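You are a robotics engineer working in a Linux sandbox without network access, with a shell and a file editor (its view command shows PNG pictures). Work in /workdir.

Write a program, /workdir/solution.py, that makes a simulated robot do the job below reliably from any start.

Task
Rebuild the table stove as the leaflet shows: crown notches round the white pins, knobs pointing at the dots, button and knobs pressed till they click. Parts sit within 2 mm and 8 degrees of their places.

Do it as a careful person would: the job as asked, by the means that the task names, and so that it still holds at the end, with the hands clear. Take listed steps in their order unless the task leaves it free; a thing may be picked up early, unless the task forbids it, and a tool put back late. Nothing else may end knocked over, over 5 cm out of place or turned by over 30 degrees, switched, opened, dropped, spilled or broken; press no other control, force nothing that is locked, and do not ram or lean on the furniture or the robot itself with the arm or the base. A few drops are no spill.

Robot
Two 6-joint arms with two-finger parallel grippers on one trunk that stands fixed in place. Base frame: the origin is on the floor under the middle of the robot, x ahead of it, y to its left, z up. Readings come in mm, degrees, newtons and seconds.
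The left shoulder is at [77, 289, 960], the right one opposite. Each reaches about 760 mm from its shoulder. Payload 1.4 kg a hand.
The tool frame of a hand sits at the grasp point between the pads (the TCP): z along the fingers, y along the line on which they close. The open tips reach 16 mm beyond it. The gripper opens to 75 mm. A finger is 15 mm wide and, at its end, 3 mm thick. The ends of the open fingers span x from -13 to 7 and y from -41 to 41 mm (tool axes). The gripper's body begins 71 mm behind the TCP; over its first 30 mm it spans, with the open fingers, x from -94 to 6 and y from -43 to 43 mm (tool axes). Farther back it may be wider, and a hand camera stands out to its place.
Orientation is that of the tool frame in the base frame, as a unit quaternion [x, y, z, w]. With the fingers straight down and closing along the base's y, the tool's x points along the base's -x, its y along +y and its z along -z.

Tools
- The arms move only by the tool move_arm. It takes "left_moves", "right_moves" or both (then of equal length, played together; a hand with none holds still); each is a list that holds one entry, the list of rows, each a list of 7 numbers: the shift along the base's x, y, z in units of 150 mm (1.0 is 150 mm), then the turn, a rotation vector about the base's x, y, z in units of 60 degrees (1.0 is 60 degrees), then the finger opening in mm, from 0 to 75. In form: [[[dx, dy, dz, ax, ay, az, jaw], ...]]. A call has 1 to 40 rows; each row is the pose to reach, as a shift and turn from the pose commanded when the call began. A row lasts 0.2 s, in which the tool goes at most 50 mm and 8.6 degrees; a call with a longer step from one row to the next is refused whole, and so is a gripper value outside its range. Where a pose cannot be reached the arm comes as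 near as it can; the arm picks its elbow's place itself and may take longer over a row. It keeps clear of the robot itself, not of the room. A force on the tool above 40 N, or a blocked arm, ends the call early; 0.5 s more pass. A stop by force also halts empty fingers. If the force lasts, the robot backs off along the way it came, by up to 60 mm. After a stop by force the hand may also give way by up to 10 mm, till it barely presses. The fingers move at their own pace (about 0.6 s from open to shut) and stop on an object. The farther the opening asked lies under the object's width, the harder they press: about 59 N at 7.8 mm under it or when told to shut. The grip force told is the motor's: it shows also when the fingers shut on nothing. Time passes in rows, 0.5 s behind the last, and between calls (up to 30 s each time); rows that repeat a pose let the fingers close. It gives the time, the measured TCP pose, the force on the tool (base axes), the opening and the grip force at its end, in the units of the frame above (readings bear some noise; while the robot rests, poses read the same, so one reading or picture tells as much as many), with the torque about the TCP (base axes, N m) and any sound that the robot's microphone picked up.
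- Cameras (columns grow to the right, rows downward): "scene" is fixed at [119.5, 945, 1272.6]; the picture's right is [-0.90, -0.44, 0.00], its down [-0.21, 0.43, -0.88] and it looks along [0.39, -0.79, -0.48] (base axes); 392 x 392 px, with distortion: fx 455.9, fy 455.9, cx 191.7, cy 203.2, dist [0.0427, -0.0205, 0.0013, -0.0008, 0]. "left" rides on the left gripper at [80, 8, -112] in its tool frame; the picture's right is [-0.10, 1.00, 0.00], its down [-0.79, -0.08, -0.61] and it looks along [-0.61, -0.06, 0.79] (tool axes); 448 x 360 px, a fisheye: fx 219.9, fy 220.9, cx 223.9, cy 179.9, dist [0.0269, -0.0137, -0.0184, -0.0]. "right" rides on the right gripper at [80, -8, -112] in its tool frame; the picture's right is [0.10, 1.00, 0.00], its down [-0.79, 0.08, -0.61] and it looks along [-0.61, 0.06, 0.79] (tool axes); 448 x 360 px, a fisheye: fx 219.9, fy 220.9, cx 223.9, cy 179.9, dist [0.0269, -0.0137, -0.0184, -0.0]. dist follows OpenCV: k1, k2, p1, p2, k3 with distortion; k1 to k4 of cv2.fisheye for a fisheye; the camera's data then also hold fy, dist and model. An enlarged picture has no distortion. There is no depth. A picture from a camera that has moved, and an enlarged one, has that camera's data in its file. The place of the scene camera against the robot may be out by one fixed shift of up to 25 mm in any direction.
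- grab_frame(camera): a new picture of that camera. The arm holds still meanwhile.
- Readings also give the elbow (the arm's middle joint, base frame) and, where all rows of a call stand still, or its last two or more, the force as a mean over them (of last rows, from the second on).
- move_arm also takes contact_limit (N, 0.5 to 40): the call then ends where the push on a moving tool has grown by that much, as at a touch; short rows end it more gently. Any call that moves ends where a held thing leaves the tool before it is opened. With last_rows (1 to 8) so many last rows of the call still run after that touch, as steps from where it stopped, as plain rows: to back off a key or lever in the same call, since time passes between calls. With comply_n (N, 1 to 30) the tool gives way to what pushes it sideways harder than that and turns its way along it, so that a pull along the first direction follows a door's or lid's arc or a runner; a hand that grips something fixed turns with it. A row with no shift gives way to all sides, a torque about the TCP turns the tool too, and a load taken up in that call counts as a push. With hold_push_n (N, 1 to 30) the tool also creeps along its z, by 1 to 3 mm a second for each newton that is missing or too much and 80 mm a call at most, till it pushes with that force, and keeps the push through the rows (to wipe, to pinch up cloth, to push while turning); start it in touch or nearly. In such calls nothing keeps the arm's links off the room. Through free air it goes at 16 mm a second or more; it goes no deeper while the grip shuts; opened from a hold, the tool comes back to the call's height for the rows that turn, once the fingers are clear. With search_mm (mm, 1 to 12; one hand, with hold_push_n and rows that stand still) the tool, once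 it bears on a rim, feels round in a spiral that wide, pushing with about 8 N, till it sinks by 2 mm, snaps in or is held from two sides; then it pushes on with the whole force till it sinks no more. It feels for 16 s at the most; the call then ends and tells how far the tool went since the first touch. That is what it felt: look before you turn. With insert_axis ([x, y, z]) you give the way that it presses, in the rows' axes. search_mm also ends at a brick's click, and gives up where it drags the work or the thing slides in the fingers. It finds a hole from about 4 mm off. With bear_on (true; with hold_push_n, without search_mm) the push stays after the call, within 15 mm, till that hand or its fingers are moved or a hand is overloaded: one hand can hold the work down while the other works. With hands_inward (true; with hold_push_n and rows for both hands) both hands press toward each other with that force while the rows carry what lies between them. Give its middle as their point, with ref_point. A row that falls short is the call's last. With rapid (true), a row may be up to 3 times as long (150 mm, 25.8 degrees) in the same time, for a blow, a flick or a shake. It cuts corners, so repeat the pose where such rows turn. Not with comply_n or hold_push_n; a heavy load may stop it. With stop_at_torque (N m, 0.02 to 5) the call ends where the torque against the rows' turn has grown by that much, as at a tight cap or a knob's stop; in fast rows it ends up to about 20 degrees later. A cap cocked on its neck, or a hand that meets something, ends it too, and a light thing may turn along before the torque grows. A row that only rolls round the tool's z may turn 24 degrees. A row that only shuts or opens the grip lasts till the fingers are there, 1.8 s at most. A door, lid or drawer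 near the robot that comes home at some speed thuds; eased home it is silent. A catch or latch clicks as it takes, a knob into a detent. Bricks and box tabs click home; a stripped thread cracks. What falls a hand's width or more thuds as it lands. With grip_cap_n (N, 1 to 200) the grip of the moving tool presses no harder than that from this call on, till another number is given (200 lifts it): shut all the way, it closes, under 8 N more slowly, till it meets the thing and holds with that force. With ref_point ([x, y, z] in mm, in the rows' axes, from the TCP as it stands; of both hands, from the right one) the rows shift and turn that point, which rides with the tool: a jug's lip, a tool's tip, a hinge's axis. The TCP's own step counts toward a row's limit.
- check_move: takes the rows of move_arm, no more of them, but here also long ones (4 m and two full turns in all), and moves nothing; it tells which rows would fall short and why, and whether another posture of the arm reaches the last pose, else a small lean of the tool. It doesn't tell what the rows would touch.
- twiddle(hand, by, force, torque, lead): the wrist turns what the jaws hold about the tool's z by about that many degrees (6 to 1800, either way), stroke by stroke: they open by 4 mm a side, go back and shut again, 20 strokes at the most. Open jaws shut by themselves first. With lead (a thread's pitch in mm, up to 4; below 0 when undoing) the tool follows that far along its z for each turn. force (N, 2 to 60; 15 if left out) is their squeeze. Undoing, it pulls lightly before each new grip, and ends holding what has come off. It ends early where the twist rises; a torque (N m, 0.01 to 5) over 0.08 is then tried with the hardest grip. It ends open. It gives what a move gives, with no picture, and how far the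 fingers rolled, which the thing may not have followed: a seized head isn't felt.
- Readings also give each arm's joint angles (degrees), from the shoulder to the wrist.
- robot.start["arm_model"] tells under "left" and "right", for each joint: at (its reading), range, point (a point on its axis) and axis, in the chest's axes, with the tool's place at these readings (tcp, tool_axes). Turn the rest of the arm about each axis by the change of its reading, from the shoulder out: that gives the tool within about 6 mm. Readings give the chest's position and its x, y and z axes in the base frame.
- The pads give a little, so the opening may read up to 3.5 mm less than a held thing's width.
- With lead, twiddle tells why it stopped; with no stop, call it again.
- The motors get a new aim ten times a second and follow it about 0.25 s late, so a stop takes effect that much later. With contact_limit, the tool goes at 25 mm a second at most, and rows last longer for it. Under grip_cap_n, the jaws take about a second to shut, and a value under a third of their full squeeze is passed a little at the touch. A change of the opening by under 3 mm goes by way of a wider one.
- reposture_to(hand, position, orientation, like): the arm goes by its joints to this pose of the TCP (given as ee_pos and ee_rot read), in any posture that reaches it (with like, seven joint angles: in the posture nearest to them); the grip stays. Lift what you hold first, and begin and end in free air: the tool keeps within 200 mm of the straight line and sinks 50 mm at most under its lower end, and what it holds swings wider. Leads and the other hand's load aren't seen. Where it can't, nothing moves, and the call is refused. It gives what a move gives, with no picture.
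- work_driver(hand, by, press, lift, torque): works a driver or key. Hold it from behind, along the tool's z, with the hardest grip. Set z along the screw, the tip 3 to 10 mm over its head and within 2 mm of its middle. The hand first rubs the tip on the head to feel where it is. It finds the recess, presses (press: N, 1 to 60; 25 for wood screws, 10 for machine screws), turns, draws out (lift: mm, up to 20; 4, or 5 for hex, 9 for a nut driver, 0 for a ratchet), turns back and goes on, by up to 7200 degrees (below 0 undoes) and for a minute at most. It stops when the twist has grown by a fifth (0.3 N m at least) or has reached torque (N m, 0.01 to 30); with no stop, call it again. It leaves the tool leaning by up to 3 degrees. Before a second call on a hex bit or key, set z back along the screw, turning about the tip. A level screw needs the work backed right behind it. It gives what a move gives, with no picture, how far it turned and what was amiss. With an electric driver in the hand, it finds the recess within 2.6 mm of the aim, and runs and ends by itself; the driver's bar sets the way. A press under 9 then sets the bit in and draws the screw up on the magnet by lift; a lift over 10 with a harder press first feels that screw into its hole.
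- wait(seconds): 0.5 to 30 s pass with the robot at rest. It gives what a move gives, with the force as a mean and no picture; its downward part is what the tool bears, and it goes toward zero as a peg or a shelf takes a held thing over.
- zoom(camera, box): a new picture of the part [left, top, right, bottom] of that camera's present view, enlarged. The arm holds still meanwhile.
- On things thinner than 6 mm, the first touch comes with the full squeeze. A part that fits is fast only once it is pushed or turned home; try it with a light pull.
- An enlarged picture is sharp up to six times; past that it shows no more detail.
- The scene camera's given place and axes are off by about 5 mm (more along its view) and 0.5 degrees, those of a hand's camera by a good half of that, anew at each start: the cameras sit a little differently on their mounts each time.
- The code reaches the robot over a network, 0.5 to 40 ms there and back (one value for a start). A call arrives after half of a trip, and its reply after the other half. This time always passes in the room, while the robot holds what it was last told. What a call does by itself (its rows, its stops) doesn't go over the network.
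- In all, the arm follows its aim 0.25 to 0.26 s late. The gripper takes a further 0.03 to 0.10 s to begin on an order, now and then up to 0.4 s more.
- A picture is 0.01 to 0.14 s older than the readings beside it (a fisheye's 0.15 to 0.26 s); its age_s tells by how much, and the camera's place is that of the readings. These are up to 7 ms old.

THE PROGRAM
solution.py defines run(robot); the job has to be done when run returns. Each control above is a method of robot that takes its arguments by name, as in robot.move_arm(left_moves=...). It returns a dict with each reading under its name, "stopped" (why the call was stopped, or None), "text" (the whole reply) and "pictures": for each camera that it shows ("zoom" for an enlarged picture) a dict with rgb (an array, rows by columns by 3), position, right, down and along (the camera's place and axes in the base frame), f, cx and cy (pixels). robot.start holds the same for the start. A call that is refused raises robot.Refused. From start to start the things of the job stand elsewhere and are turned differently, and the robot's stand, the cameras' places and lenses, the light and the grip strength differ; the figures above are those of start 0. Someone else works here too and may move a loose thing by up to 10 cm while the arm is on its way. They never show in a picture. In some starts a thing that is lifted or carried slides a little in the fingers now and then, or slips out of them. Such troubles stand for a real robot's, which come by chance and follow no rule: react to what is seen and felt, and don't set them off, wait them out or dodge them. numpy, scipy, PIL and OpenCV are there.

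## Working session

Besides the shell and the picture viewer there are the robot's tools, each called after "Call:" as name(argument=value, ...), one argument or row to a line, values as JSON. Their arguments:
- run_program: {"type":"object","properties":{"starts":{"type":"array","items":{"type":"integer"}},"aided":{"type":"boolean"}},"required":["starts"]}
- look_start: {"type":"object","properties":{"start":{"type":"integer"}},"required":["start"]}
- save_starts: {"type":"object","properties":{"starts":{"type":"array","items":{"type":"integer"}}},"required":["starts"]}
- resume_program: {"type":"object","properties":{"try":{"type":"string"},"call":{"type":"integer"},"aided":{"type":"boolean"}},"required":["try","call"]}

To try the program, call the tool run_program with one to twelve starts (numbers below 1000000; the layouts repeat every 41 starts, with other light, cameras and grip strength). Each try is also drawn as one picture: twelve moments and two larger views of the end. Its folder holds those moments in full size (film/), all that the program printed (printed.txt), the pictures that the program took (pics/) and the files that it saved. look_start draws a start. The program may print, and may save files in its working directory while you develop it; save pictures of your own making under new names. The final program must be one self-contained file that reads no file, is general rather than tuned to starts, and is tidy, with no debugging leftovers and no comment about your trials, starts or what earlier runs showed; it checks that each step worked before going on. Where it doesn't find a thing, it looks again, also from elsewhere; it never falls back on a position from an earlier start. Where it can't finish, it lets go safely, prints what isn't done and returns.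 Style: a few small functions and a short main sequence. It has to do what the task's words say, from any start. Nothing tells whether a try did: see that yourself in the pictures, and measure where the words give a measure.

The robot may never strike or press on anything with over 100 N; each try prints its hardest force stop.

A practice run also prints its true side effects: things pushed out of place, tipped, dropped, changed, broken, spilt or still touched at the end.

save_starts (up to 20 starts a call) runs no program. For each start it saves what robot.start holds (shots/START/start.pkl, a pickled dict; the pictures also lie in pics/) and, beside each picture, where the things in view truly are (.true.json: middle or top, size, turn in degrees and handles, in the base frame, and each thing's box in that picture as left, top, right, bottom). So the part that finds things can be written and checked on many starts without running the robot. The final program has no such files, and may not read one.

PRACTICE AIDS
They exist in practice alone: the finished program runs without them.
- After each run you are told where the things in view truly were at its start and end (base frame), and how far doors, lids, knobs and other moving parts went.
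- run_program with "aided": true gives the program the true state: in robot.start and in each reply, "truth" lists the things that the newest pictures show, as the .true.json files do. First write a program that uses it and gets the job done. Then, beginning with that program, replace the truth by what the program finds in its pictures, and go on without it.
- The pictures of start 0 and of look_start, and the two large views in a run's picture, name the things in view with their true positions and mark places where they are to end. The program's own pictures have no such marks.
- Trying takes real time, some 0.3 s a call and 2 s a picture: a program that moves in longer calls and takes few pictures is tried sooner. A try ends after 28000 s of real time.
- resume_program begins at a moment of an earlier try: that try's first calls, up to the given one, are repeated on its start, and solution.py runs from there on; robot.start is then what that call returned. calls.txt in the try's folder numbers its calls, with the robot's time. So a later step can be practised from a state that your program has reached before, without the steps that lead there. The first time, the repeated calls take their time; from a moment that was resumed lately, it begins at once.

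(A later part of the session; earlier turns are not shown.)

View /workdir/runs/015_start4/film.png

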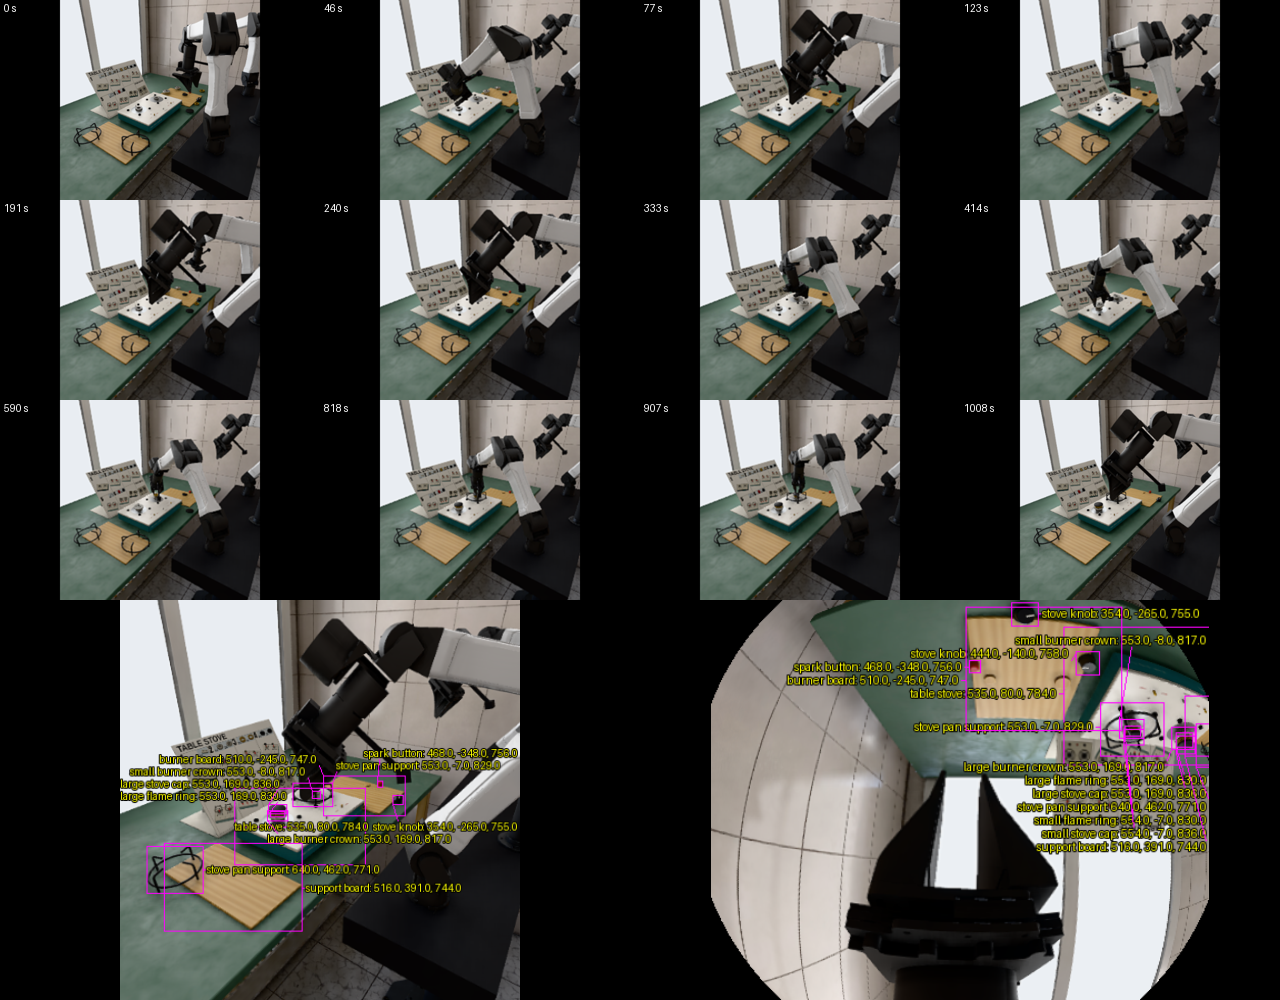

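```bash
cd /workdir; ls; wc -l src/*; cat dev/build.sh
```

```text
dev
pics
runs
shots
solution.py
src
start0
v
   88 src/s1_geo.py
   50 src/s2_kin.py
   99 src/s3_shape.py
  137 src/s4_things.py
  148 src/s5_view.py
  143 src/s6_arm.py
  139 src/s7_cal.py
  246 src/s8_bench.py
  105 src/s9a_plan.py
  220 src/s9b_act.py
 1375 total
#!/bin/bash
# usage: build.sh [extra files appended]; makes dev/sol.py (library) and solution.py
cd /workdir; cat src/s*.py > dev/sol.py; cat src/s*.py "$@" > solution.py
```

```bash
cd /workdir; cat src/s1_geo.py src/s2_kin.py src/s3_shape.py src/s4_things.py
```

```text
"""Rebuilds the table stove in the leaflet's order: crowns, flame rings, caps, pan supports, button and knobs.

Each arm is first calibrated on pictures of the stove. Every part is then found by fitting its shape to the hand
camera's pictures, measured again in the fingers, set on its seat and checked there. Units: mm, degrees, newtons.
Poses are 4 x 4 matrices; most functions also take arrays of them.
"""
from dataclasses import dataclass
from functools import cached_property

import cv2
import numpy as np
from numpy.linalg import inv, norm
from scipy.optimize import least_squares
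from scipy.spatial.transform import Rotation


# ---------------------------------------------------------------- geometry

def sin(degrees):
    return np.sin(np.radians(degrees))


def cos(degrees):
    return np.cos(np.radians(degrees))


def angle(y, x):
    return np.degrees(np.arctan2(y, x))


def unit(v):
    return v / (norm(v, axis=-1, keepdims=True) + 1e-12)


def shift(x, y, z):
    pose = np.zeros(np.broadcast(x, y, z).shape + (4, 4)) + np.eye(4)
    pose[..., 0, 3], pose[..., 1, 3], pose[..., 2, 3] = x, y, z
    return pose


def turn(axis, degrees):
    i, j = {"x": (1, 2), "y": (2, 0), "z": (0, 1)}[axis]
    pose = np.zeros(np.shape(degrees) + (4, 4)) + np.eye(4)
    pose[..., i, i] = pose[..., j, j] = cos(degrees)
    pose[..., j, i], pose[..., i, j] = sin(degrees), -sin(degrees)
    return pose


def pose_of(rotation, position):
    pose = shift(*np.moveaxis(np.asarray(position, float), -1, 0))
    pose[..., :3, :3] = rotation.as_matrix()
    return pose


def from_twist(twist):
    """The pose for six numbers: a rotation vector, then a shift."""
    return pose_of(Rotation.from_rotvec(twist[..., :3], degrees=True), twist[..., 3:])


def to_twist(pose):
    return np.concatenate([Rotation.from_matrix(pose[..., :3, :3]).as_rotvec(degrees=True), pose[..., :3, 3]], -1)


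def apply(pose, points):
    points = np.asarray(points, float)
    origin = pose[..., :3, 3] if points.ndim == 1 else pose[..., None, :3, 3]
    return points @ np.swapaxes(pose[..., :3, :3], -1, -2) + origin


def apart(a, b):
    """Distance and angle between two poses."""
    twist = to_twist(inv(a) @ b)
    return norm(twist[3:]), norm(twist[:3])


def lean(pose):
    """Angle between a pose's z axis and the vertical."""
    return np.degrees(np.arccos(np.clip(pose[..., 2, 2], -1, 1)))


def heading(pose):
    return angle(pose[..., 1, 0] - pose[..., 0, 1], pose[..., 0, 0] + pose[..., 1, 1])


def raised(pose, height):
    return shift(0, 0, height) @ pose


# ---------------------------------------------------------------- the arm's kinematics

UPPER_ARM, FOREARM, ELBOW_OFFSET = 264.0, np.hypot(245, 60), angle(60, 245)
JOINT_LOW = np.array([-140, -80, 29, -85, -84, -115])
JOINT_HIGH = np.array([140, 112, 168, 85, 84, 115])
FINGERS_DOWN = turn("y", 180)


def forward(foot, joints):
    """Tool pose for the six joint angles of the arm that stands at foot."""
    swing, shoulder, elbow, wrist, yaw, roll = np.moveaxis(joints, -1, 0)
    forearm, pitch = shoulder + elbow - ELBOW_OFFSET, shoulder + elbow + wrist - 90
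    out = 20 + UPPER_ARM * sin(shoulder) + FOREARM * sin(forearm) + 74.2 * cos(pitch)
    up = UPPER_ARM * cos(shoulder) + FOREARM * cos(forearm) - 74.2 * sin(pitch)
    hand = turn("y", pitch) @ turn("z", yaw) @ turn("x", roll) @ turn("y", 90) @ shift(44, 0, 166.2)
    return shift(*foot) @ turn("z", swing) @ shift(out, 0, up) @ hand


def inverse(foot, tool):
    """Joint angles for a tool pose. Beyond its reach the elbow comes out straight, which is outside its limits."""
    x, y, z = np.moveaxis(apply(tool, [-44, 0, -166.2]) - foot, -1, 0)
    swing = angle(y, x)
    hand = turn("z", -swing) @ tool
    pitch, yaw = angle(-hand[..., 2, 2], hand[..., 0, 2]), np.degrees(np.arcsin(np.clip(hand[..., 1, 2], -1, 1)))
    rest = turn("z", -yaw) @ turn("y", -pitch) @ hand
    out, up = np.hypot(x, y) - 20 - 74.2 * cos(pitch), z + 74.2 * sin(pitch)
    cosine = (out ** 2 + up ** 2 - UPPER_ARM ** 2 - FOREARM ** 2) / (2 * UPPER_ARM * FOREARM)
    bend = np.degrees(np.arccos(np.clip(cosine, -1, 1)))
    shoulder = angle(out, up) - angle(FOREARM * sin(bend), UPPER_ARM + FOREARM * cos(bend))
    elbow = bend + ELBOW_OFFSET
    roll = angle(rest[..., 2, 1], rest[..., 1, 1])
    return np.stack([swing, shoulder, elbow, pitch + 90 - shoulder - elbow, yaw, roll], -1)


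def nudge(joints, way):
    """The change of the joints that shifts the tool by a short way, to first order."""
    return (inverse(-0.001 * way, forward(np.zeros(3), joints)) - joints) / 0.001


def sag(flaws, joints):
    """Errors of the joint readings: six offsets, and a give under the arm's weight."""
    _, shoulder, elbow, wrist, yaw, _ = np.moveaxis(joints, -1, 0)
    pitch = shoulder + elbow + wrist - 90
    at_wrist = cos(pitch) * (0.9 + 0.45 * cos(yaw))
    at_elbow = at_wrist + 4.7 * sin(shoulder + elbow - ELBOW_OFFSET)
    at_shoulder = at_elbow + 7.7 * sin(shoulder)
    torques = np.stack([0 * yaw, at_shoulder, at_elbow, at_wrist, -0.45 * sin(pitch) * sin(yaw), 0 * yaw], -1)
    return flaws[:6] + torques * np.r_[0, flaws[6:10], 0]


# ---------------------------------------------------------------- shapes

def circle(x, y, z, radius):
    around = np.arange(0, 360, 22.5)
    return np.c_[x + radius * cos(around), y + radius * sin(around), z + 0 * around]


class Shape:
    """The edges that a camera sees of a thing.

    bodies: (x, y, profile) of turned solids. A profile is a loop of corners (radius, height), from the bottom outward;
    a corner with a third entry is too soft or dark to show unless it forms the outline.
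    marks: lines of points drawn on the thing.  wires: (radius, line of points) of round rods.
    notch: half the width of a cut in the rim on the x axis.
    """

    def __init__(self, bodies=(), marks=(), wires=(), notch=0.0):
        rims, walls, slabs = [np.empty((0, 13))], [], []
        self.hulls = [np.array(line) + [0, 0, r] for r, line in wires]
        for x, y, corners in bodies:
            profile = np.array([corner[:2] for corner in corners], float)
            sides = np.roll(profile, -1, 0) - profile
            for k, ((r, z), (dr, dz)) in enumerate(zip(profile, sides)):
                if r > 0:
                    a = np.linspace(0, 360, int(np.clip(4 * r, 12, 72)), endpoint=False)
                    faces = [np.c_[up * cos(a), up * sin(a), 0 * a - out] for out, up in (sides[k - 1], sides[k])]
                    rim = np.c_[x + r * cos(a), y + r * sin(a), z + 0 * a, -sin(a), cos(a), 0 * a, faces[0], faces[1],
                                0 * a + (len(corners[k]) == 2)]
                    rims.append(rim[(abs(rim[:, 1]) >= notch) | (rim[:, 0] < 0.8 * profile[:, 0].max())])
                self.hulls.append(np.vstack([circle(x, y, z, r), circle(x, y, z + dz, r + dr)]))
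                if r > 0 and dz > 3:
                    walls += [(x, y, r + t * dr, z + t * dz, dr / dz, side)
                              for t in np.linspace(0.2, 0.8, int(dz / 2)) for side in (1, -1)]
            slabs += [(x, y, *slab) for slab in self.slices(profile)]
        self.marks = np.vstack([np.empty((0, 6))] + [self.sample(line, 1.0) for line in marks])
        self.wires = np.vstack([np.empty((0, 7))] + [np.insert(self.sample(line, 3.0), 6, r, 1) for r, line in wires])
        self.rims = np.vstack(rims)
        self.walls, self.slabs = np.reshape(walls, (-1, 6)).T, np.reshape(slabs, (-1, 6)).T
        self.points = np.vstack([self.rims[:, :3], self.wires[:, :3]])
        self.radius, self.height = norm(self.points[:, :2], axis=1).max(), self.points[:, 2].max()
        self.middle = np.array([0, 0, self.height / 2])

    @staticmethod
    def sample(line, gap):
        """Points along a line, each with the line's direction."""
        line = np.array(line, float)
        return np.array([np.r_[a + (b - a) * (k + 0.5) / n, unit(b - a)] for a, b in zip(line, line[1:])
                         for n in [max(1, round(norm(b - a) / gap))] for k in range(n)])

    @staticmethod
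    def slices(profile):
        """Flat rings (inner and outer radius, bottom, top) that fill a turned solid."""
        (r0, z0), (r1, z1) = profile.T, np.roll(profile, -1, 0).T
        levels = np.unique(z0)
        for low, high in zip(levels, levels[1:]):
            k = (z0 < (low + high) / 2) != (z1 < (low + high) / 2)
            radii = np.array([np.sort(r0[k] + (z - z0[k]) / (z1[k] - z0[k]) * (r1[k] - r0[k])) for z in (low, high)])
            yield radii[:, 0].max() + 0.05 if radii[:, 0].any() else -1, radii[:, -1].min() - 0.05, low + 0.02, high - 0.02

    def hidden(self, points, eye):
        x, y, inner, outer, low, high = self.slabs
        ray = eye - points + 1e-6
        x, y, dx, dy = points[:, :1] - x, points[:, 1:2] - y, ray[:, :1], ray[:, 1:2]
        a, b = (low - points[:, 2:]) / ray[:, 2:], (high - points[:, 2:]) / ray[:, 2:]
        enter, leave = np.maximum(np.minimum(a, b), 0), np.minimum(np.maximum(a, b), 1)
        nearest = np.clip(-(x * dx + y * dy) / (dx * dx + dy * dy), enter, leave)
        r0, r1, r = ((x + t * dx) ** 2 + (y + t * dy) ** 2 for t in (enter, leave, nearest))
        return ((leave > enter) & (r < outer * abs(outer)) & (np.maximum(r0, r1) > inner * abs(inner))).any(1)

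    def edges(self, eye):
        """Rows of point and direction for the edges and outlines seen from eye."""
        x, y, r, z, slope, side = self.walls
        grazing = (r + slope * (eye[2] - z)) / np.hypot(eye[0] - x, eye[1] - y)
        a = angle(eye[1] - y, eye[0] - x) + side * np.degrees(np.arccos(np.clip(grazing, -1, 1)))
        walls = np.c_[x + r * cos(a), y + r * sin(a), z, slope * cos(a), slope * sin(a), 1 + 0 * a][abs(grazing) < 0.95]
        across = unit(np.cross(self.wires[:, 3:6], eye - self.wires[:, :3])) * self.wires[:, 6:]
        wires = [self.wires[:, :6] + sign * np.c_[across, 0 * across] for sign in (1, -1)]
        before, after = (((eye - self.rims[:, :3]) * self.rims[:, k:k + 3]).sum(1) > 0 for k in (6, 9))
        rims = self.rims[np.where(self.rims[:, 12], before | after, before != after), :6]
        edges = np.vstack([rims, walls, self.marks, *wires])
        return edges[~self.hidden(edges[:, :3], eye)]


class Assembly:
    """The edges of several things, each a shape and a pose, as far as they lie within span of a middle."""
    radius = 25.0

    def __init__(self, members, middle, span):
        self.members, self.middle, self.span = members, middle, span

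    def edges(self, eye):
        edges = [shape.edges(apply(inv(pose), eye)) for shape, pose in self.members]
        edges = np.vstack([np.c_[apply(pose, own[:, :3]), own[:, 3:] @ pose[:3, :3].T] for own, (_, pose) in zip(edges, self.members)])
        edges = edges[norm(edges[:, :2] - self.middle[:2], axis=1) < self.span]
        for shape, pose in self.members:
            edges = edges[~shape.hidden(apply(inv(pose), edges[:, :3]), apply(inv(pose), eye))]
        return edges


# ---------------------------------------------------------------- the things of the job

TABLE, BOARD, STOVE_TOP = 740.0, 748.0, 802.0
BURNER_Y, SOCKET, STEM_X = 88.0, 45.0, -115.0
SOCKETS = np.array([(x * SOCKET, side * BURNER_Y + y * SOCKET, 3.5) for side in (1, -1) for x in (1, -1) for y in (1, -1)])
SOFT = None


def peg(radius, height, chamfer):
    return [(0, 0), (radius, 0), (radius, height - chamfer, SOFT), (radius - chamfer, height, SOFT), (0, height)]


def stove_shape(large_side):
    """The bare stove. Its frame lies on the top between the burners, with x toward the white pins."""
    bodies = [(x, y, [(0, 0), (7.4, 0), (7.4, 6, SOFT), (0, 6)]) for x, y, _ in SOCKETS]
    for side, radius, bore, pin in ((large_side, 20.95, 11.4, 25), (-large_side, 15.95, 8.4, 20)):
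        y = side * BURNER_Y
        base = [(0, 0.3), (radius, 0.3), (radius, 13.7), (radius - 0.5, 14.2), (bore + 1.2, 14.2), (bore, 13),
                (bore, 1, SOFT), (0, 1)]
        bodies += [(0, y, [(0, -1), (46.95, 0.3), (0, 0.3)]), (0, y, base), (pin, y, peg(1.9, 27.2, 1)),
                   (STEM_X, y, peg(2.9, 11.1, 1.2)), (-90.4, y, [(0, -1), (2.7, 0.1), (0, 0.1)])]
    return Shape(bodies + [(STEM_X, 0, peg(2.9, 11.1, 1.2))])


def crown_shape(rim, spigot, hub, hole):
    profile = [(hole, 0, SOFT), (spigot, 0, SOFT), (spigot, 13, SOFT), (rim, 13), (rim, 20), (rim - 1, 21), (hub, 21, SOFT),
               (hub, 24.5), (hub - 1, 25.5), (hole, 25.5)]
    notch = [(rim - 1.2, 3, 21.05), (rim - 8, 3, 21.05), (rim - 8, -3, 21.05), (rim - 1.2, -3, 21.05)]
    return Shape([(0, 0, profile)], [notch], notch=3.3)


def ring_shape(rim, hole):
    return Shape([(0, 0, [(hole + 0.8, 0, SOFT), (rim, 0), (rim, 10.2), (rim - 0.5, 10.7), (hole + 0.8, 10.7), (hole, 9.9), (hole, 0.7)])])


def cap_shape(rim, spigot):
    dome = [(0.7 * rim, 11, SOFT), (0.35 * rim, 11.8, SOFT), (0, 12)]
    return Shape([(0, 0, [(0, 0), (spigot - 1, 0), (spigot, 1), (spigot, 5.5, SOFT), (rim, 5.5), (rim, 10)] + dome)])


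def support_shape():
    legs = [(2.8, [(x, y, 0), (x, y, 50.4), (0.47 * x, 0.47 * y, 51.2)]) for x in (SOCKET, -SOCKET) for y in (SOCKET, -SOCKET)]
    return Shape(wires=legs + [(2.8, [(63.8 * cos(a), 63.8 * sin(a), 22) for a in range(0, 361, 15)])])


def knob_shape():
    pointer = [(1, 1.2, 21.5), (13, 1.2, 21.5), (13, -1.2, 21.5), (1, -1.2, 21.5), (1, 1.2, 21.5)]
    return Shape([(0, 0, [(0, 0), (16.95, 0), (16.95, 4), (14.95, 6.1), (14, 18, SOFT), (12.45, 21), (0, 21)])], [pointer])


def button_shape():
    return Shape([(0, 0, [(0, 0), (8.5, 0, SOFT), (8.97, 0.5, SOFT), (8.97, 15, SOFT), (7.5, 17, SOFT), (0, 17)])])


@dataclass(eq=False)
class Kind:
    name: str
    shape: Shape
    width: float    # between the fingers
    waist: float    # height at which it is gripped
    turns: int      # in how many headings it fits its seat; 0 for any
    count: int = 1


CROWNS = [Kind("large crown", crown_shape(28.95, 11, 14.95, 7.95), 58, 15, 1),
          Kind("small crown", crown_shape(23.95, 8, 9.95, 4.95), 48, 15, 1)]
RINGS = [Kind("large flame ring", ring_shape(21.15, 15.25), 42, 7.2, 0), Kind("small flame ring", ring_shape(16.15, 10.25), 32, 7.2, 0)]
CAPS = [Kind("large cap", cap_shape(25.95, 14.9), 52, 7.2, 0), Kind("small cap", cap_shape(20.95, 9.9), 42, 7.2, 0)]
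SUPPORT = Kind("pan support", support_shape(), 5.6, 47, 4, 2)
KNOB = Kind("knob", knob_shape(), 28, 12, 1, 2)
BUTTON = Kind("button", button_shape(), 18, 10, 0)
KINDS = CROWNS + RINGS + CAPS + [SUPPORT, KNOB, BUTTON]


def finger_hulls(gap):
    """Corner points, in the tool frame, of convex pieces that enclose the fingers and the gripper's body."""
    levels = [(16.5, -1.5, 3.2), (-14, -16, 9), (-45, -42, 22), (-66, -75, 28)]
    rings = {side: [[(x, side * (gap / 2 + y), z) for x in (7.5, back) for y in (0, thick)] for z, back, thick in levels]
             for side in (1, -1)}
    body = [(x, y, z) for x in (8, -94) for y in (-65, 65) for z in (-64, -110)]
    return [np.array(a + b) for ring in rings.values() for a, b in zip(ring, ring[1:])] + [np.array(body)]


def hand_points(gap):
    """Points on the hand's outside, in the tool frame. The first fourteen lie on the fingertips."""
    finger = [(7, 1.5, 16), (3, 1.5, 16), (-1, 1.5, 16), (-4, 2, 9), (7, 2, 9), (7, 3, 2), (-7, 3, 2), (7, 7, -15), (-16, 7, -15), (7, 14, -35), (-31, 14, -35),
              (7, 26, -60), (-35, 26, -60), (-72, 26, -60)]
    fingers = [(x, side * (gap / 2 + y), z) for x, y, z in finger for side in (1, -1)]
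    body = [(x, y, -71) for x in (6, -44, -94) for y in (-50, 0, 50)]
    wrist = [(-44 + x, y, z) for z in (-120, -180, -240) for x, y in ((40, 0), (0, 42), (0, -42), (-60, 0))]
    camera = [(x, y, z) for x, z in ((89, -104), (70, -119), (104, -124)) for y in (-20, 20)] + [(35, 0, -122)]
    return np.array(fingers + body + wrist + camera, float)


def block(x0, x1, y0, y1, top):
    return np.array([(x0, y0, top), (x1, y0, top), (x1, y1, top), (x0, y1, top)], float)


ROBOT_BASE = [block(0, 150, -420, 420, 900), block(0, 120, 245, 355, 1020), block(0, 120, -355, -245, 1020)]


def surroundings(x, y, doubt=0):
    """What stands round a stove whose box is at x, y: the robot's base, the leaflet that leans back, and the walls."""
    leaflet = [block(x + 145 + 0.55 * z, x + 420, y - 258 - doubt, y + 198 + doubt, TABLE + z + 14) for z in range(0, 266, 14)]
    return ROBOT_BASE + leaflet + [block(0, 960, -800, y - 730 + doubt / 2, 2000), block(x + 420, 960, -800, 800, 2000)]


class Terrain:
    """A height map, in cells of 2 mm, of all that the hand has to keep off.

    Each obstacle is a set of points, whose hull and top count. They stand on the ground, a height or a map of heights.
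    """
    SIZE = (480, 800)

    def __init__(self, obstacles, ground=TABLE):
        heights = np.zeros(self.SIZE, np.float32)
        for points in sorted(obstacles, key=lambda points: points[:, 2].max()):
            cv2.fillConvexPoly(heights, cv2.convexHull(self.cells(points)[:, ::-1].copy()), float(points[:, 2].max()))
        self.heights = np.maximum(heights, ground).astype(np.float32)
        self.widened = {margin: cv2.dilate(self.heights, disc(margin + 1)) for margin in (2, 6, 16)}

    @classmethod
    def cells(cls, points):
        return np.clip(np.round((points[..., :2] + [0, 800]) / 2), 0, np.array(cls.SIZE) - 1).astype(np.int32)

    @classmethod
    def places(cls, height):
        return np.stack(np.broadcast_arrays(*(2.0 * np.indices(cls.SIZE) - [[[0]], [[800]]]), height), -1)

    def depth(self, points, margin):
        """How deep points lie in the obstacles, these being widened by a margin of 2, 6 or 16 mm."""
        i, j = np.moveaxis(self.cells(points), -1, 0)
        return self.widened[margin][i, j] - points[..., 2]


def disc(diameter):
    return cv2.getStructuringElement(cv2.MORPH_ELLIPSE, (int(diameter) | 1,) * 2)
```

```bash
cd /workdir; cat src/s5_view.py src/s6_arm.py src/s7_cal.py
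```

```text
# ---------------------------------------------------------------- fitting shapes to pictures


class View:
    """An enlarged picture and the place of the camera that took it."""

    def __init__(self, picture, pose):
        self.rgb, self.pose, self.eye = np.asarray(picture["rgb"]), pose, pose[:3, 3]
        self.focal, self.centre = picture["f"], np.array([picture["cx"], picture["cy"]])
        self.tones = cv2.GaussianBlur(self.rgb.astype(np.float32), (0, 0), 0.7)
        self.clear = np.pad(np.ones(np.array(self.rgb.shape[:2]) - 6, np.uint8), 3)

    def project(self, points):
        local = apply(inv(self.pose), points)
        return self.centre + self.focal * local[..., :2] / np.maximum(local[..., 2:], 1.0)

    def onto(self, pixels, height):
        """Where the rays through these pixels meet a level plane."""
        flat = (np.asarray(pixels, float) - self.centre) / self.focal
        rays = np.concatenate([flat, np.ones_like(flat[..., :1])], -1) @ self.pose[:3, :3].T
        return self.eye + rays * (height - self.eye[2]) / np.minimum(rays[..., 2:], -1e-3)

    def scale(self, point):
        """Pixels per mm at a point."""
        return self.focal / max(apply(inv(self.pose), point)[2], 1.0)

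    def cover(self, points):
        """Leaves what lies behind these points out of later fits."""
        hull = cv2.convexHull(np.clip(self.project(points), -9000, 9000).astype(np.int32))
        cv2.fillConvexPoly(self.clear, hull, 0)
        cv2.polylines(self.clear, [hull], True, 0, 5)

    def shows(self, pixels):
        u, v = np.clip(np.round(pixels), 0, np.array(self.clear.shape[::-1]) - 1).astype(int).T
        return self.clear[v, u].T > 0

    @cached_property
    def ridges(self):
        """For eight directions, how much each pixel looks like a sharp edge across that direction."""
        sharp = self.tones - cv2.GaussianBlur(self.tones, (0, 0), 3)
        dx, dy = (cv2.Sobel(sharp, -1, *order) / (8 * np.sqrt(self.tones + 8)) for order in ((1, 0), (0, 1)))
        xx, xy, yy = (cv2.GaussianBlur((a * b).sum(2), (0, 0), 1) for a, b in ((dx, dx), (dx, dy), (dy, dy)))
        strength, way = np.hypot(xx - yy, 2 * xy) ** 0.5, np.arctan2(2 * xy, xx - yy)
        layers = [np.minimum(strength / 0.1, 1) * np.exp(2.5 * (np.cos(way - k * np.pi / 4) - 1)) for k in range(8)]
        return [np.where(self.clear, layer, 0.1).astype(np.float32) for layer in layers]

    def trace(self, pose, edges):
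        """Pixels of a thing's edge points, and the unit normals of the edges there."""
        pixels = self.project(apply(pose, edges[:, :3]))
        along = unit(self.project(apply(pose, edges[:, :3] + 0.1 * edges[:, 3:])) - pixels)
        return pixels, along[:, ::-1] * [1, -1]

    def steps(self, pixels, normals, offsets):
        """How sharply the colour changes across each edge, at these offsets from it."""
        pitch = offsets[1] - offsets[0]
        across = pixels[:, None] + np.r_[offsets[0] - pitch, offsets, offsets[-1] + pitch][:, None] * normals[:, None]
        along = (normals[:, ::-1] * [1, -1])[:, None]
        tones = sum(cv2.remap(self.tones, (across + k * along).astype(np.float32), None, cv2.INTER_LINEAR,
                              borderMode=cv2.BORDER_REPLICATE) for k in (-1.5, 0, 1.5)) / 3
        return norm((tones[:, 2:] - tones[:, :-2]) / np.sqrt(tones.mean(1, keepdims=True) + 8), axis=2) / (4 * pitch)

    def nearest_edges(self, pixels, normals, reach):
        """Offset to the likeliest edge within reach pixels of each point, and how much that edge counts."""
        pitch = max(0.5, reach / 10)
        offsets = np.arange(-np.ceil(reach / pitch) - 1, np.ceil(reach / pitch) + 2) * pitch
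        steps = self.steps(pixels, normals, offsets)
        before, peak, after = steps[:, :-2], steps[:, 1:-1], steps[:, 2:]
        merit = ((peak >= before) & (peak > after)) * np.minimum(peak, 0.6) * np.exp(-1.4 * (offsets[1:-1] / reach) ** 2)
        best = np.arange(len(pixels)), merit.argmax(1)
        fine = 0.5 * (before - after)[best] / np.minimum((before - 2 * peak + after)[best], -1e-6)
        weight = np.clip((peak[best] - 0.07) / 0.3, 0, 1) * (merit[best] > 0) * self.shows(pixels)
        return offsets[1:-1][best[1]] + pitch * np.clip(fine, -0.5, 0.5), weight


@dataclass
class Fit:
    pose: np.ndarray
    score: float            # share of the visible edges that the picture bears out
    seen: float             # share of the edges that is in view
    certainty: np.ndarray   # inverse covariance of a twist in the thing's own frame


def refine(view, shape, pose, reaches, leeway, expected=None):
    """Draws a shape's edges onto the picture's, in rounds of shrinking reach (pixels).

    leeway: how far (six numbers, as a twist) the pose may well lie from the expected one.
    """
    expected = pose if expected is None else expected
    prior = np.diag(1 / np.square(leeway, dtype=float))
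    for k, reach in enumerate(reaches):
        if k % 3 == 0:
            edges = shape.edges(apply(inv(pose), view.eye))
            points = edges[:, :3]
        pixels, normals = view.trace(pose, edges)
        offsets, weights = view.nearest_edges(pixels, normals, reach)
        slopes = np.stack([((view.project(apply(pose, points + 0.01 * axis)) - pixels) * normals).sum(1) / 0.01
                           for axis in np.eye(3)], 1)
        slopes = np.c_[np.radians(np.cross(points, slopes)), slopes]
        pull, twist, spread = prior @ to_twist(inv(expected) @ pose), np.zeros(6), 0.3 * reach
        for _ in range(5):
            trust = weights / (spread ** 2 + (offsets - slopes @ twist) ** 2) / 4
            certainty = slopes.T @ (trust[:, None] * slopes) + prior
            twist = np.linalg.solve(certainty, slopes.T @ (trust * offsets) - pull)
        pose = pose @ from_twist(twist)
    shown = view.shows(pixels)
    score = (weights * np.exp(-0.5 * ((offsets - slopes @ twist) / 0.6) ** 2)).sum() / max(shown.sum(), 30)
    return Fit(pose, score, shown.mean(), certainty)


def search(view, shape, poses, play):
    """Slides each pose level, by up to play mm, to where its edges meet the picture's best. Best pose first."""
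    middles = apply(poses, shape.middle)
    grain = max(1.0, view.scale(middles[0]) * shape.radius / 13)
    steps = [cv2.resize(cv2.dilate(layer, np.ones((int(grain) | 1,) * 2)), None, fx=1 / grain, fy=1 / grain,
                        interpolation=cv2.INTER_AREA) for layer in view.ridges]
    reach = int(play * view.scale(middles[0]) / grain) + 1
    steps = np.pad([cv2.GaussianBlur(layer, (0, 0), 0.6) for layer in steps], [(0, 0)] + [(2 * reach + 1,) * 2] * 2,
                   constant_values=0.1)
    windows = np.lib.stride_tricks.sliding_window_view(steps, (2 * reach + 1,) * 2, (1, 2))
    found = []
    for pose, middle in zip(poses, middles):
        edges = shape.edges(apply(inv(pose), view.eye))
        pixels, normals = view.trace(pose, edges[::len(edges) // 120 + 1])
        u, v = np.clip(np.round((pixels + 0.5) / grain + 0.5) + reach, 0, np.array(windows.shape[2:0:-1]) - 1).astype(int).T
        merits = windows[np.round(angle(*normals.T[::-1]) / 22.5).astype(int) % 8, v, u].mean(0)
        pixel = view.project(middle) + grain * (np.array(np.unravel_index(merits.argmax(), merits.shape))[::-1] - reach)
        found.append((merits.max(), shift(*view.onto(pixel, middle[2]) - middle) @ pose))
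    return [pose for _, pose in sorted(found, key=lambda entry: -entry[0])]


def close_in(view, shape, pose, leeway, expected=None):
    """Refines a pose that is right to within about a tenth of the thing's radius."""
    first = max(3.0, view.scale(pose[:3, 3]) * shape.radius / 9)
    return refine(view, shape, pose, np.r_[np.geomspace(first, 2, 7), 2, 2], leeway, expected)


def spun(view, shape, pose):
    """The pose, turned about its axis to where the picture shows the shape's marks; and how clearly it does."""
    poses = pose @ turn("z", np.arange(0, 360, 2.0))
    marks = np.concatenate([apply(poses, shape.marks[:, :3]), shape.marks[:, 3:] @ np.swapaxes(poses[:, :3, :3], 1, 2)], 2)
    pixels, normals = view.trace(np.eye(4), marks.reshape(-1, 6))
    grain = max(0.5, 0.25 * view.scale(pose[:3, 3]))
    shown = view.shows(pixels) & ~shape.hidden(apply(inv(pose), marks[..., :3].reshape(-1, 3)), apply(inv(pose), view.eye))
    steps = np.minimum(view.steps(pixels, normals, grain * np.arange(-2, 3)).max(1), 0.9) * shown
    merits = steps.reshape(len(poses), -1).mean(1)
    return poses[merits.argmax()], merits.max() - np.roll(merits, -merits.argmax())[12:-12].max()


# ---------------------------------------------------------------- an arm with its camera

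class Arm:
    """Moves by true poses: what the motors read is corrected by the flaws that calibration has found.

    flaws: ten numbers for the joints' sag, a twist of the camera on its mount, and a shift of the tool.
    """

    def __init__(self, robot, side):
        self.robot, self.side = robot, side
        self.foot = np.array([60.0, 300.0 if side == "left" else -300.0, 960.0])
        self.flaws, self.jaw = np.zeros(19), 75.0
        self.note(robot.start)
        self.aim = self.reading
        self.fisheye = robot.start["pictures"][side]
        self.mount = inv(self.reading) @ self.camera_reading(self.fisheye)

    @staticmethod
    def camera_reading(picture):
        axes = np.transpose([picture["right"], picture["down"], picture["along"]])
        return pose_of(Rotation.from_matrix(axes), picture["position"])

    def note(self, reply):
        self.reading = pose_of(Rotation.from_quat(reply[self.side + "_ee_rot"]), reply[self.side + "_ee_pos"])
        self.gap, self.force = reply[self.side + "_finger_gap"], np.array(reply[self.side + "_contact_force"])

    @property
    def joints(self):
        return inverse(self.foot, self.reading)

    @property
    def tool(self):
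        return self.tool_at(self.joints)

    @property
    def lens(self):
        """The camera's pose in the tool frame."""
        return self.mount @ from_twist(self.flaws[10:16])

    def tool_at(self, joints):
        return forward(self.foot, joints + sag(self.flaws, joints) + nudge(joints, self.flaws[16:]))

    def joints_near(self, tool):
        joints = inverse(self.foot + self.flaws[16:], tool)
        return joints - sag(self.flaws, joints - sag(self.flaws, joints))

    def joints_for(self, tool):
        """The joint readings at which the tool truly has this pose."""
        joints = wanted = self.joints_near(tool)
        for _ in range(5):
            joints = joints + wanted - self.joints_near(self.tool_at(np.maximum(joints, JOINT_LOW - 4)))
        return joints

    def leeway(self, tool):
        """Degrees that are left to the nearest limit of a joint, as it reads or as it truly stands."""
        read, true = self.joints_near(tool), inverse(self.foot, tool)
        steady = 0.33 * (read[..., 2] - ELBOW_OFFSET) - abs(true - read - sag(self.flaws, read))[..., 2]
        both = np.array([read, true])
        return np.minimum(np.minimum(both - JOINT_LOW, JOINT_HIGH - both).min((0, -1)), 2 * steady)

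    def rows(self, readings):
        turns = Rotation.from_matrix(readings[:, :3, :3] @ self.aim[:3, :3].T).as_rotvec(degrees=True)
        rows = np.c_[(readings[:, :3, 3] - self.aim[:3, 3]) / 150, turns / 60, np.full(len(turns), self.jaw)]
        return {self.side + "_moves": [rows.tolist()]}

    def play(self, readings, **options):
        """Commands these poses, one a row."""
        reply = self.robot.move_arm(**self.rows(readings), **options)
        self.note(reply)
        self.aim = self.reading if reply["stopped"] or "out of reach" in reply["text"] else readings[-1]
        return reply

    def slide(self, target, step=12.0, **options):
        """Moves on a straight line by as much as the tool is off the target."""
        end = forward(self.foot, self.joints_for(target))
        way = end[:3, 3] - self.reading[:3, 3]
        spin = Rotation.from_matrix(end[:3, :3] @ self.reading[:3, :3].T).as_rotvec(degrees=True)
        count = int(max(norm(way) / step, norm(spin) / 5)) + 1
        parts = np.arange(1, count + 1)[:, None] / count
        turned = Rotation.from_rotvec(parts * spin, degrees=True) * Rotation.from_matrix(self.aim[:3, :3])
        return self.play(pose_of(turned, self.aim[:3, 3] + parts * way), **options)

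    def settle(self, target, step=12.0, within=0.8):
        """Slides to the target and takes out what friction leaves. False if something stopped the hand."""
        for _ in range(3):
            if self.slide(target, step)["stopped"]:
                return False
            if apart(self.tool, target)[0] < within:
                break
        return True

    def route(self, target, terrain, points):
        """Poses to command, by the joints, on a way that the shoulder lifts just enough to clear the terrain."""
        start, end = inverse(self.foot, self.aim), self.joints_for(target)
        options = []
        for lift in range(0, 33, 4):
            corners = np.array([start, start, end, end]) - np.outer([0, lift, lift, 0], np.eye(6)[1])
            way = np.vstack([np.linspace(a, b, 30) for a, b in zip(corners, corners[1:])])
            depth = terrain.depth(apply(self.tool_at(way[30:60]), points), 16).max()
            options.append((max(depth + 15, 0) + lift / 100, way))
        way = min(options, key=lambda option: option[0])[1]
        poses = forward(self.foot, way)
        steps = to_twist(inv(poses[:-1]) @ poses[1:])
        rows = np.cumsum(np.r_[0, np.maximum(norm(steps[:, 3:], axis=1) / 40, norm(steps[:, :3], axis=1) / 7) + 1e-9])
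        count = int(rows[-1]) + 1
        times = np.r_[np.arange(1, count), count - 0.3, count, count, count] * rows[-1] / count
        return forward(self.foot, np.stack([np.interp(times, rows, joint) for joint in way.T], 1))

    def travel(self, target, terrain, load=()):
        """Goes to a pose in free air; load: points, in the tool frame, of what the hand holds."""
        points = np.vstack([hand_points(self.gap), np.reshape(load, (-1, 3))])
        for _ in range(3):
            poses = self.route(target, terrain, points)
            for chunk in np.array_split(poses, len(poses) // 24 + 1):
                if self.play(chunk)["stopped"]:
                    break
            distance, turned = apart(self.tool, target)
            if distance < 7 and turned < 2.5:
                return True
            self.aim = self.reading
        return False

    def set_jaw(self, opening, rows=1, **options):
        self.jaw = float(np.clip(opening, 0, 75))
        return self.play(np.array([self.aim] * rows), **options)

    def look(self, points):
        """An enlarged picture that takes in these points."""
        x, y, z = apply(inv(self.tool @ self.lens), points).T
        spread = self.fisheye["f"] * np.arctan2(np.hypot(x, y), z) / np.hypot(x, y)
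        pixels = np.c_[self.fisheye["cx"] + x * spread, self.fisheye["cy"] + y * spread]
        size = np.array(np.shape(self.fisheye["rgb"])[1::-1])
        low, high = np.clip(pixels.min(0), 0, size), np.clip(pixels.max(0), 0, size)
        half = np.clip((high - low).max() / 2, 38, 160)
        middle = np.clip((low + high) / 2, half, size - half)
        picture = self.robot.zoom(camera=self.side, box=np.r_[middle - half, middle + half].tolist())["pictures"]["zoom"]
        self.reading = self.camera_reading(picture) @ inv(self.mount)
        view = View(picture, self.tool @ self.lens)
        for hull in finger_hulls(self.gap):
            view.cover(apply(self.tool, hull))
        return view


# ---------------------------------------------------------------- finding the stove and calibrating the arms

STOVE_SHAPES = {side: stove_shape(side) for side in (1, -1)}
STOVE_FIELD, STOVE_BOX, STOVE_MIDDLE = block(-135, 70, -160, 160, 0), block(-147, 113, -180, 180, 0), (-17, 0, 0)
RANDOM = np.random.default_rng(0)


def lookouts(arm, terrain, count):
    """Postures with the hand high above the table and clear of all, and the tool's pose in each."""
    joints = RANDOM.uniform([-75, -25, 40, 35, -40, -100], [75, 70, 140, 120, 40, 100], (count, 6))
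    joints[:, 3] += 90 - joints[:, 1] - joints[:, 2]
    joints = joints[abs(joints[:, 3]) < 82]
    tools = arm.tool_at(joints)
    points = apply(tools, hand_points(75)[::3])
    free = ((points[..., 2] > 905) & (terrain.depth(points, 16) < -35) & (points[..., 1] * np.sign(arm.foot[1]) > -260)
            & (abs(points[..., 1]) < 680) & (points[..., 0] + 0.7 * np.maximum(points[..., 2] - 960, 0) > 215)).all(1)
    joints, tools = joints[free], tools[free]
    free = arm.leeway(tools) > (5 if arm.flaws.any() else 25)
    return joints[free], tools[free]


def view_costs(arm, tools, target, distance):
    """How poorly the camera shows a target: it should be at this distance, seen steeply and clear of the fingers."""
    cameras = tools @ arm.lens
    away = cameras[:, :3, 3] - target
    x, y, z = -np.einsum("nij,ni->jn", cameras[:, :3, :3], away)
    steep = angle(np.hypot(away[:, 0], away[:, 1]), away[:, 2])
    return (angle(x, z) / 14) ** 2 + ((angle(y, z) + 22) / 5) ** 2 + (norm(away, axis=1) / distance - 1) ** 2 * 30 + (steep / 25) ** 2


def dark_spots(view):
    """Pixels of the dark spots that are about as large as the stove's sockets."""
    grey = view.rgb.astype(np.float32).mean(2)
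    around = cv2.morphologyEx(cv2.blur(grey, (3, 3)), cv2.MORPH_CLOSE, np.ones((41, 41)))
    _, _, stats, centres = cv2.connectedComponentsWithStats((grey < 0.42 * around).astype(np.uint8))
    areas = stats[:, 4] / np.square([view.scale(point) for point in view.onto(centres, STOVE_TOP)])
    return centres[(areas > 60) & (areas < 420) & (stats[:, 4] > 0.4 * stats[:, 2] * stats[:, 3]) & view.shows(centres)]


def socket_matches(view):
    """The likeliest ways to pair sockets with dark spots, as (sockets, pixels), the camera's tilt being in doubt."""
    spots, model, true_pose, found = dark_spots(view), SOCKETS[:, :2] @ [1, 1j], view.pose, {}
    for tilt in [(a, b, 0, 0, 0, 0) for a in (0, -8, 8) for b in (0, -8, 8)] if len(spots) > 4 else []:
        view.pose = true_pose @ from_twist(np.array(tilt, float))
        places = view.onto(spots, STOVE_TOP + 4)[:, :2] @ [1, 1j]
        for i, j in ((0, 4), (2, 6), (0, 3), (4, 7), (1, 5)):
            factors = (model[j] - model[i]) / (places - places[:, None] + 1e-9)
            for first, second in np.argwhere(abs(np.log(abs(factors))) < 0.25):
                misses = abs(model[i] + (places - places[first]) * factors[first, second] - model[:, None])
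                pairs = tuple(np.where(misses.min(1) < 10, misses.argmin(1), -1))
                key = min(pairs, pairs[::-1])
                found[key] = max(found.get(key, 0), np.maximum(1 - misses.min(1) / 20, 0).sum())
    view.pose = true_pose
    best = [np.array(pairs) for pairs in sorted(found, key=found.get, reverse=True)[:3]]
    return [(SOCKETS[pairs >= 0], spots[pairs[pairs >= 0]]) for pairs in best if (pairs >= 0).sum() > 4]


def find_stove(view, large_sides=(1, -1)):
    """The stove's fit in a picture and the side of its large burner, or None."""
    lens = np.array([[view.focal, 0, view.centre[0]], [0, view.focal, view.centre[1]], [0, 0, 1]])
    found = []
    for sockets, pixels in socket_matches(view):
        _, spin, place = cv2.solvePnP(sockets, pixels, lens, None, flags=cv2.SOLVEPNP_SQPNP)
        pose = view.pose @ pose_of(Rotation.from_rotvec(spin.ravel()), place.ravel())
        if lean(pose) < 20:
            found += [(refine(view, STOVE_SHAPES[side], pose @ turn("z", half), (4, 3, 2, 2), (5,) * 3 + (20,) * 3), side)
                      for half in (0, 180) for side in large_sides]
    best = max(found, key=lambda candidate: candidate[0].score, default=None)
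    return best if best and best[0].score > 0.3 and best[0].seen > 0.5 else None


def calibrate(sightings, stove):
    """Sets the arms' flaws so that all sightings agree, and returns the stove's pose.

    sightings: for each arm a list of (joint readings, the stove's pose in the camera's frame, weights).
    """
    spread = np.r_[1.5, [3.0] * 5, 0.4, 0.4, 1.5, 1.5, [0.35] * 3, [2.5] * 3, 30, 8, 8]
    ahead = np.array([0, 10, 90, 80, 0, 0.0])

    def stove_pose(x):
        return shift(x[0], x[1], STOVE_TOP + x[2]) @ turn("z", x[3])

    def misfit(x):
        errors = [x[2:3]]
        for (arm, seen), flaws in zip(sightings.items(), x[4:].reshape(-1, 19)):
            arm.flaws = flaws
            errors += [flaws / spread, (arm.tool_at(ahead) - forward(arm.foot, ahead))[:3, 3] / 6]
            if seen:
                joints, poses, weights = map(np.array, zip(*seen))
                twists = to_twist(inv(arm.tool_at(joints) @ arm.lens @ poses) @ stove_pose(x))
                errors.append(np.einsum("nij,nj->ni", weights, twists).ravel())
        return np.concatenate(errors)

    start = np.r_[stove[:2, 3], 0, heading(stove), np.concatenate([arm.flaws for arm in sightings])]
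    solution = least_squares(misfit, start, loss="soft_l1", f_scale=2.0, ftol=1e-4, x_scale="jac").x
    misfit(solution)
    return stove_pose(solution)


def sighting(arm, view, fit):
    doubt = inv(fit.certainty) + np.diag(np.square([0.15] * 3 + [0.5] * 3))
    return arm.joints, inv(view.pose) @ fit.pose, np.linalg.cholesky(inv(doubt)).T


def study_stove(arms):
    """Looks at the stove from many postures of each arm. Returns its pose and its large burner's side, or None."""
    sightings, stove, sides = {arm: [] for arm in arms}, None, (1, -1)
    terrain = Terrain(surroundings(380, 200, 150), 860)
    park(arms[1], terrain)
    for arm in arms:
        visited = []
        for attempt in range(14):
            guess = shift(480 + 80 * sin(140 * attempt), 170 - 80 * sin(230 * attempt), STOVE_TOP)
            field = apply(guess, block(-230, 230, -270, 270, 0)) if stove is None else apply(stove, STOVE_FIELD)
            joints, tools = lookouts(arm, terrain, 30000)
            costs = view_costs(arm, tools, field.mean(0), 340 if stove is None else 260)
            for posture in visited:
                costs += 14 * np.exp(-np.square((joints - posture) / [30, 30, 45, 45, 40, 80]).sum(1))
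            visited.append(joints[costs.argmin()])
            arm.travel(tools[costs.argmin()], terrain)
            margin = 1.1 if len(sightings[arm]) > 1 else 1.35
            view = arm.look(field.mean(0) + margin * (field - field.mean(0)))
            found = find_stove(view, sides)
            if found:
                sightings[arm].append(sighting(arm, view, found[0]))
                stove, sides = calibrate(sightings, found[0].pose if stove is None else stove), found[1:]
            if len(sightings[arm]) == 7:
                break
        else:
            return None
        terrain = Terrain(surroundings(*apply(stove, STOVE_MIDDLE)[:2]), 860)
        park(arm, terrain)
    return stove, sides[0]


def park(arm, terrain):
    arm.travel(arm.tool_at(np.array([30 if arm.side == "left" else -10, -35, 115, 60, 0, 0.0])), terrain)
```

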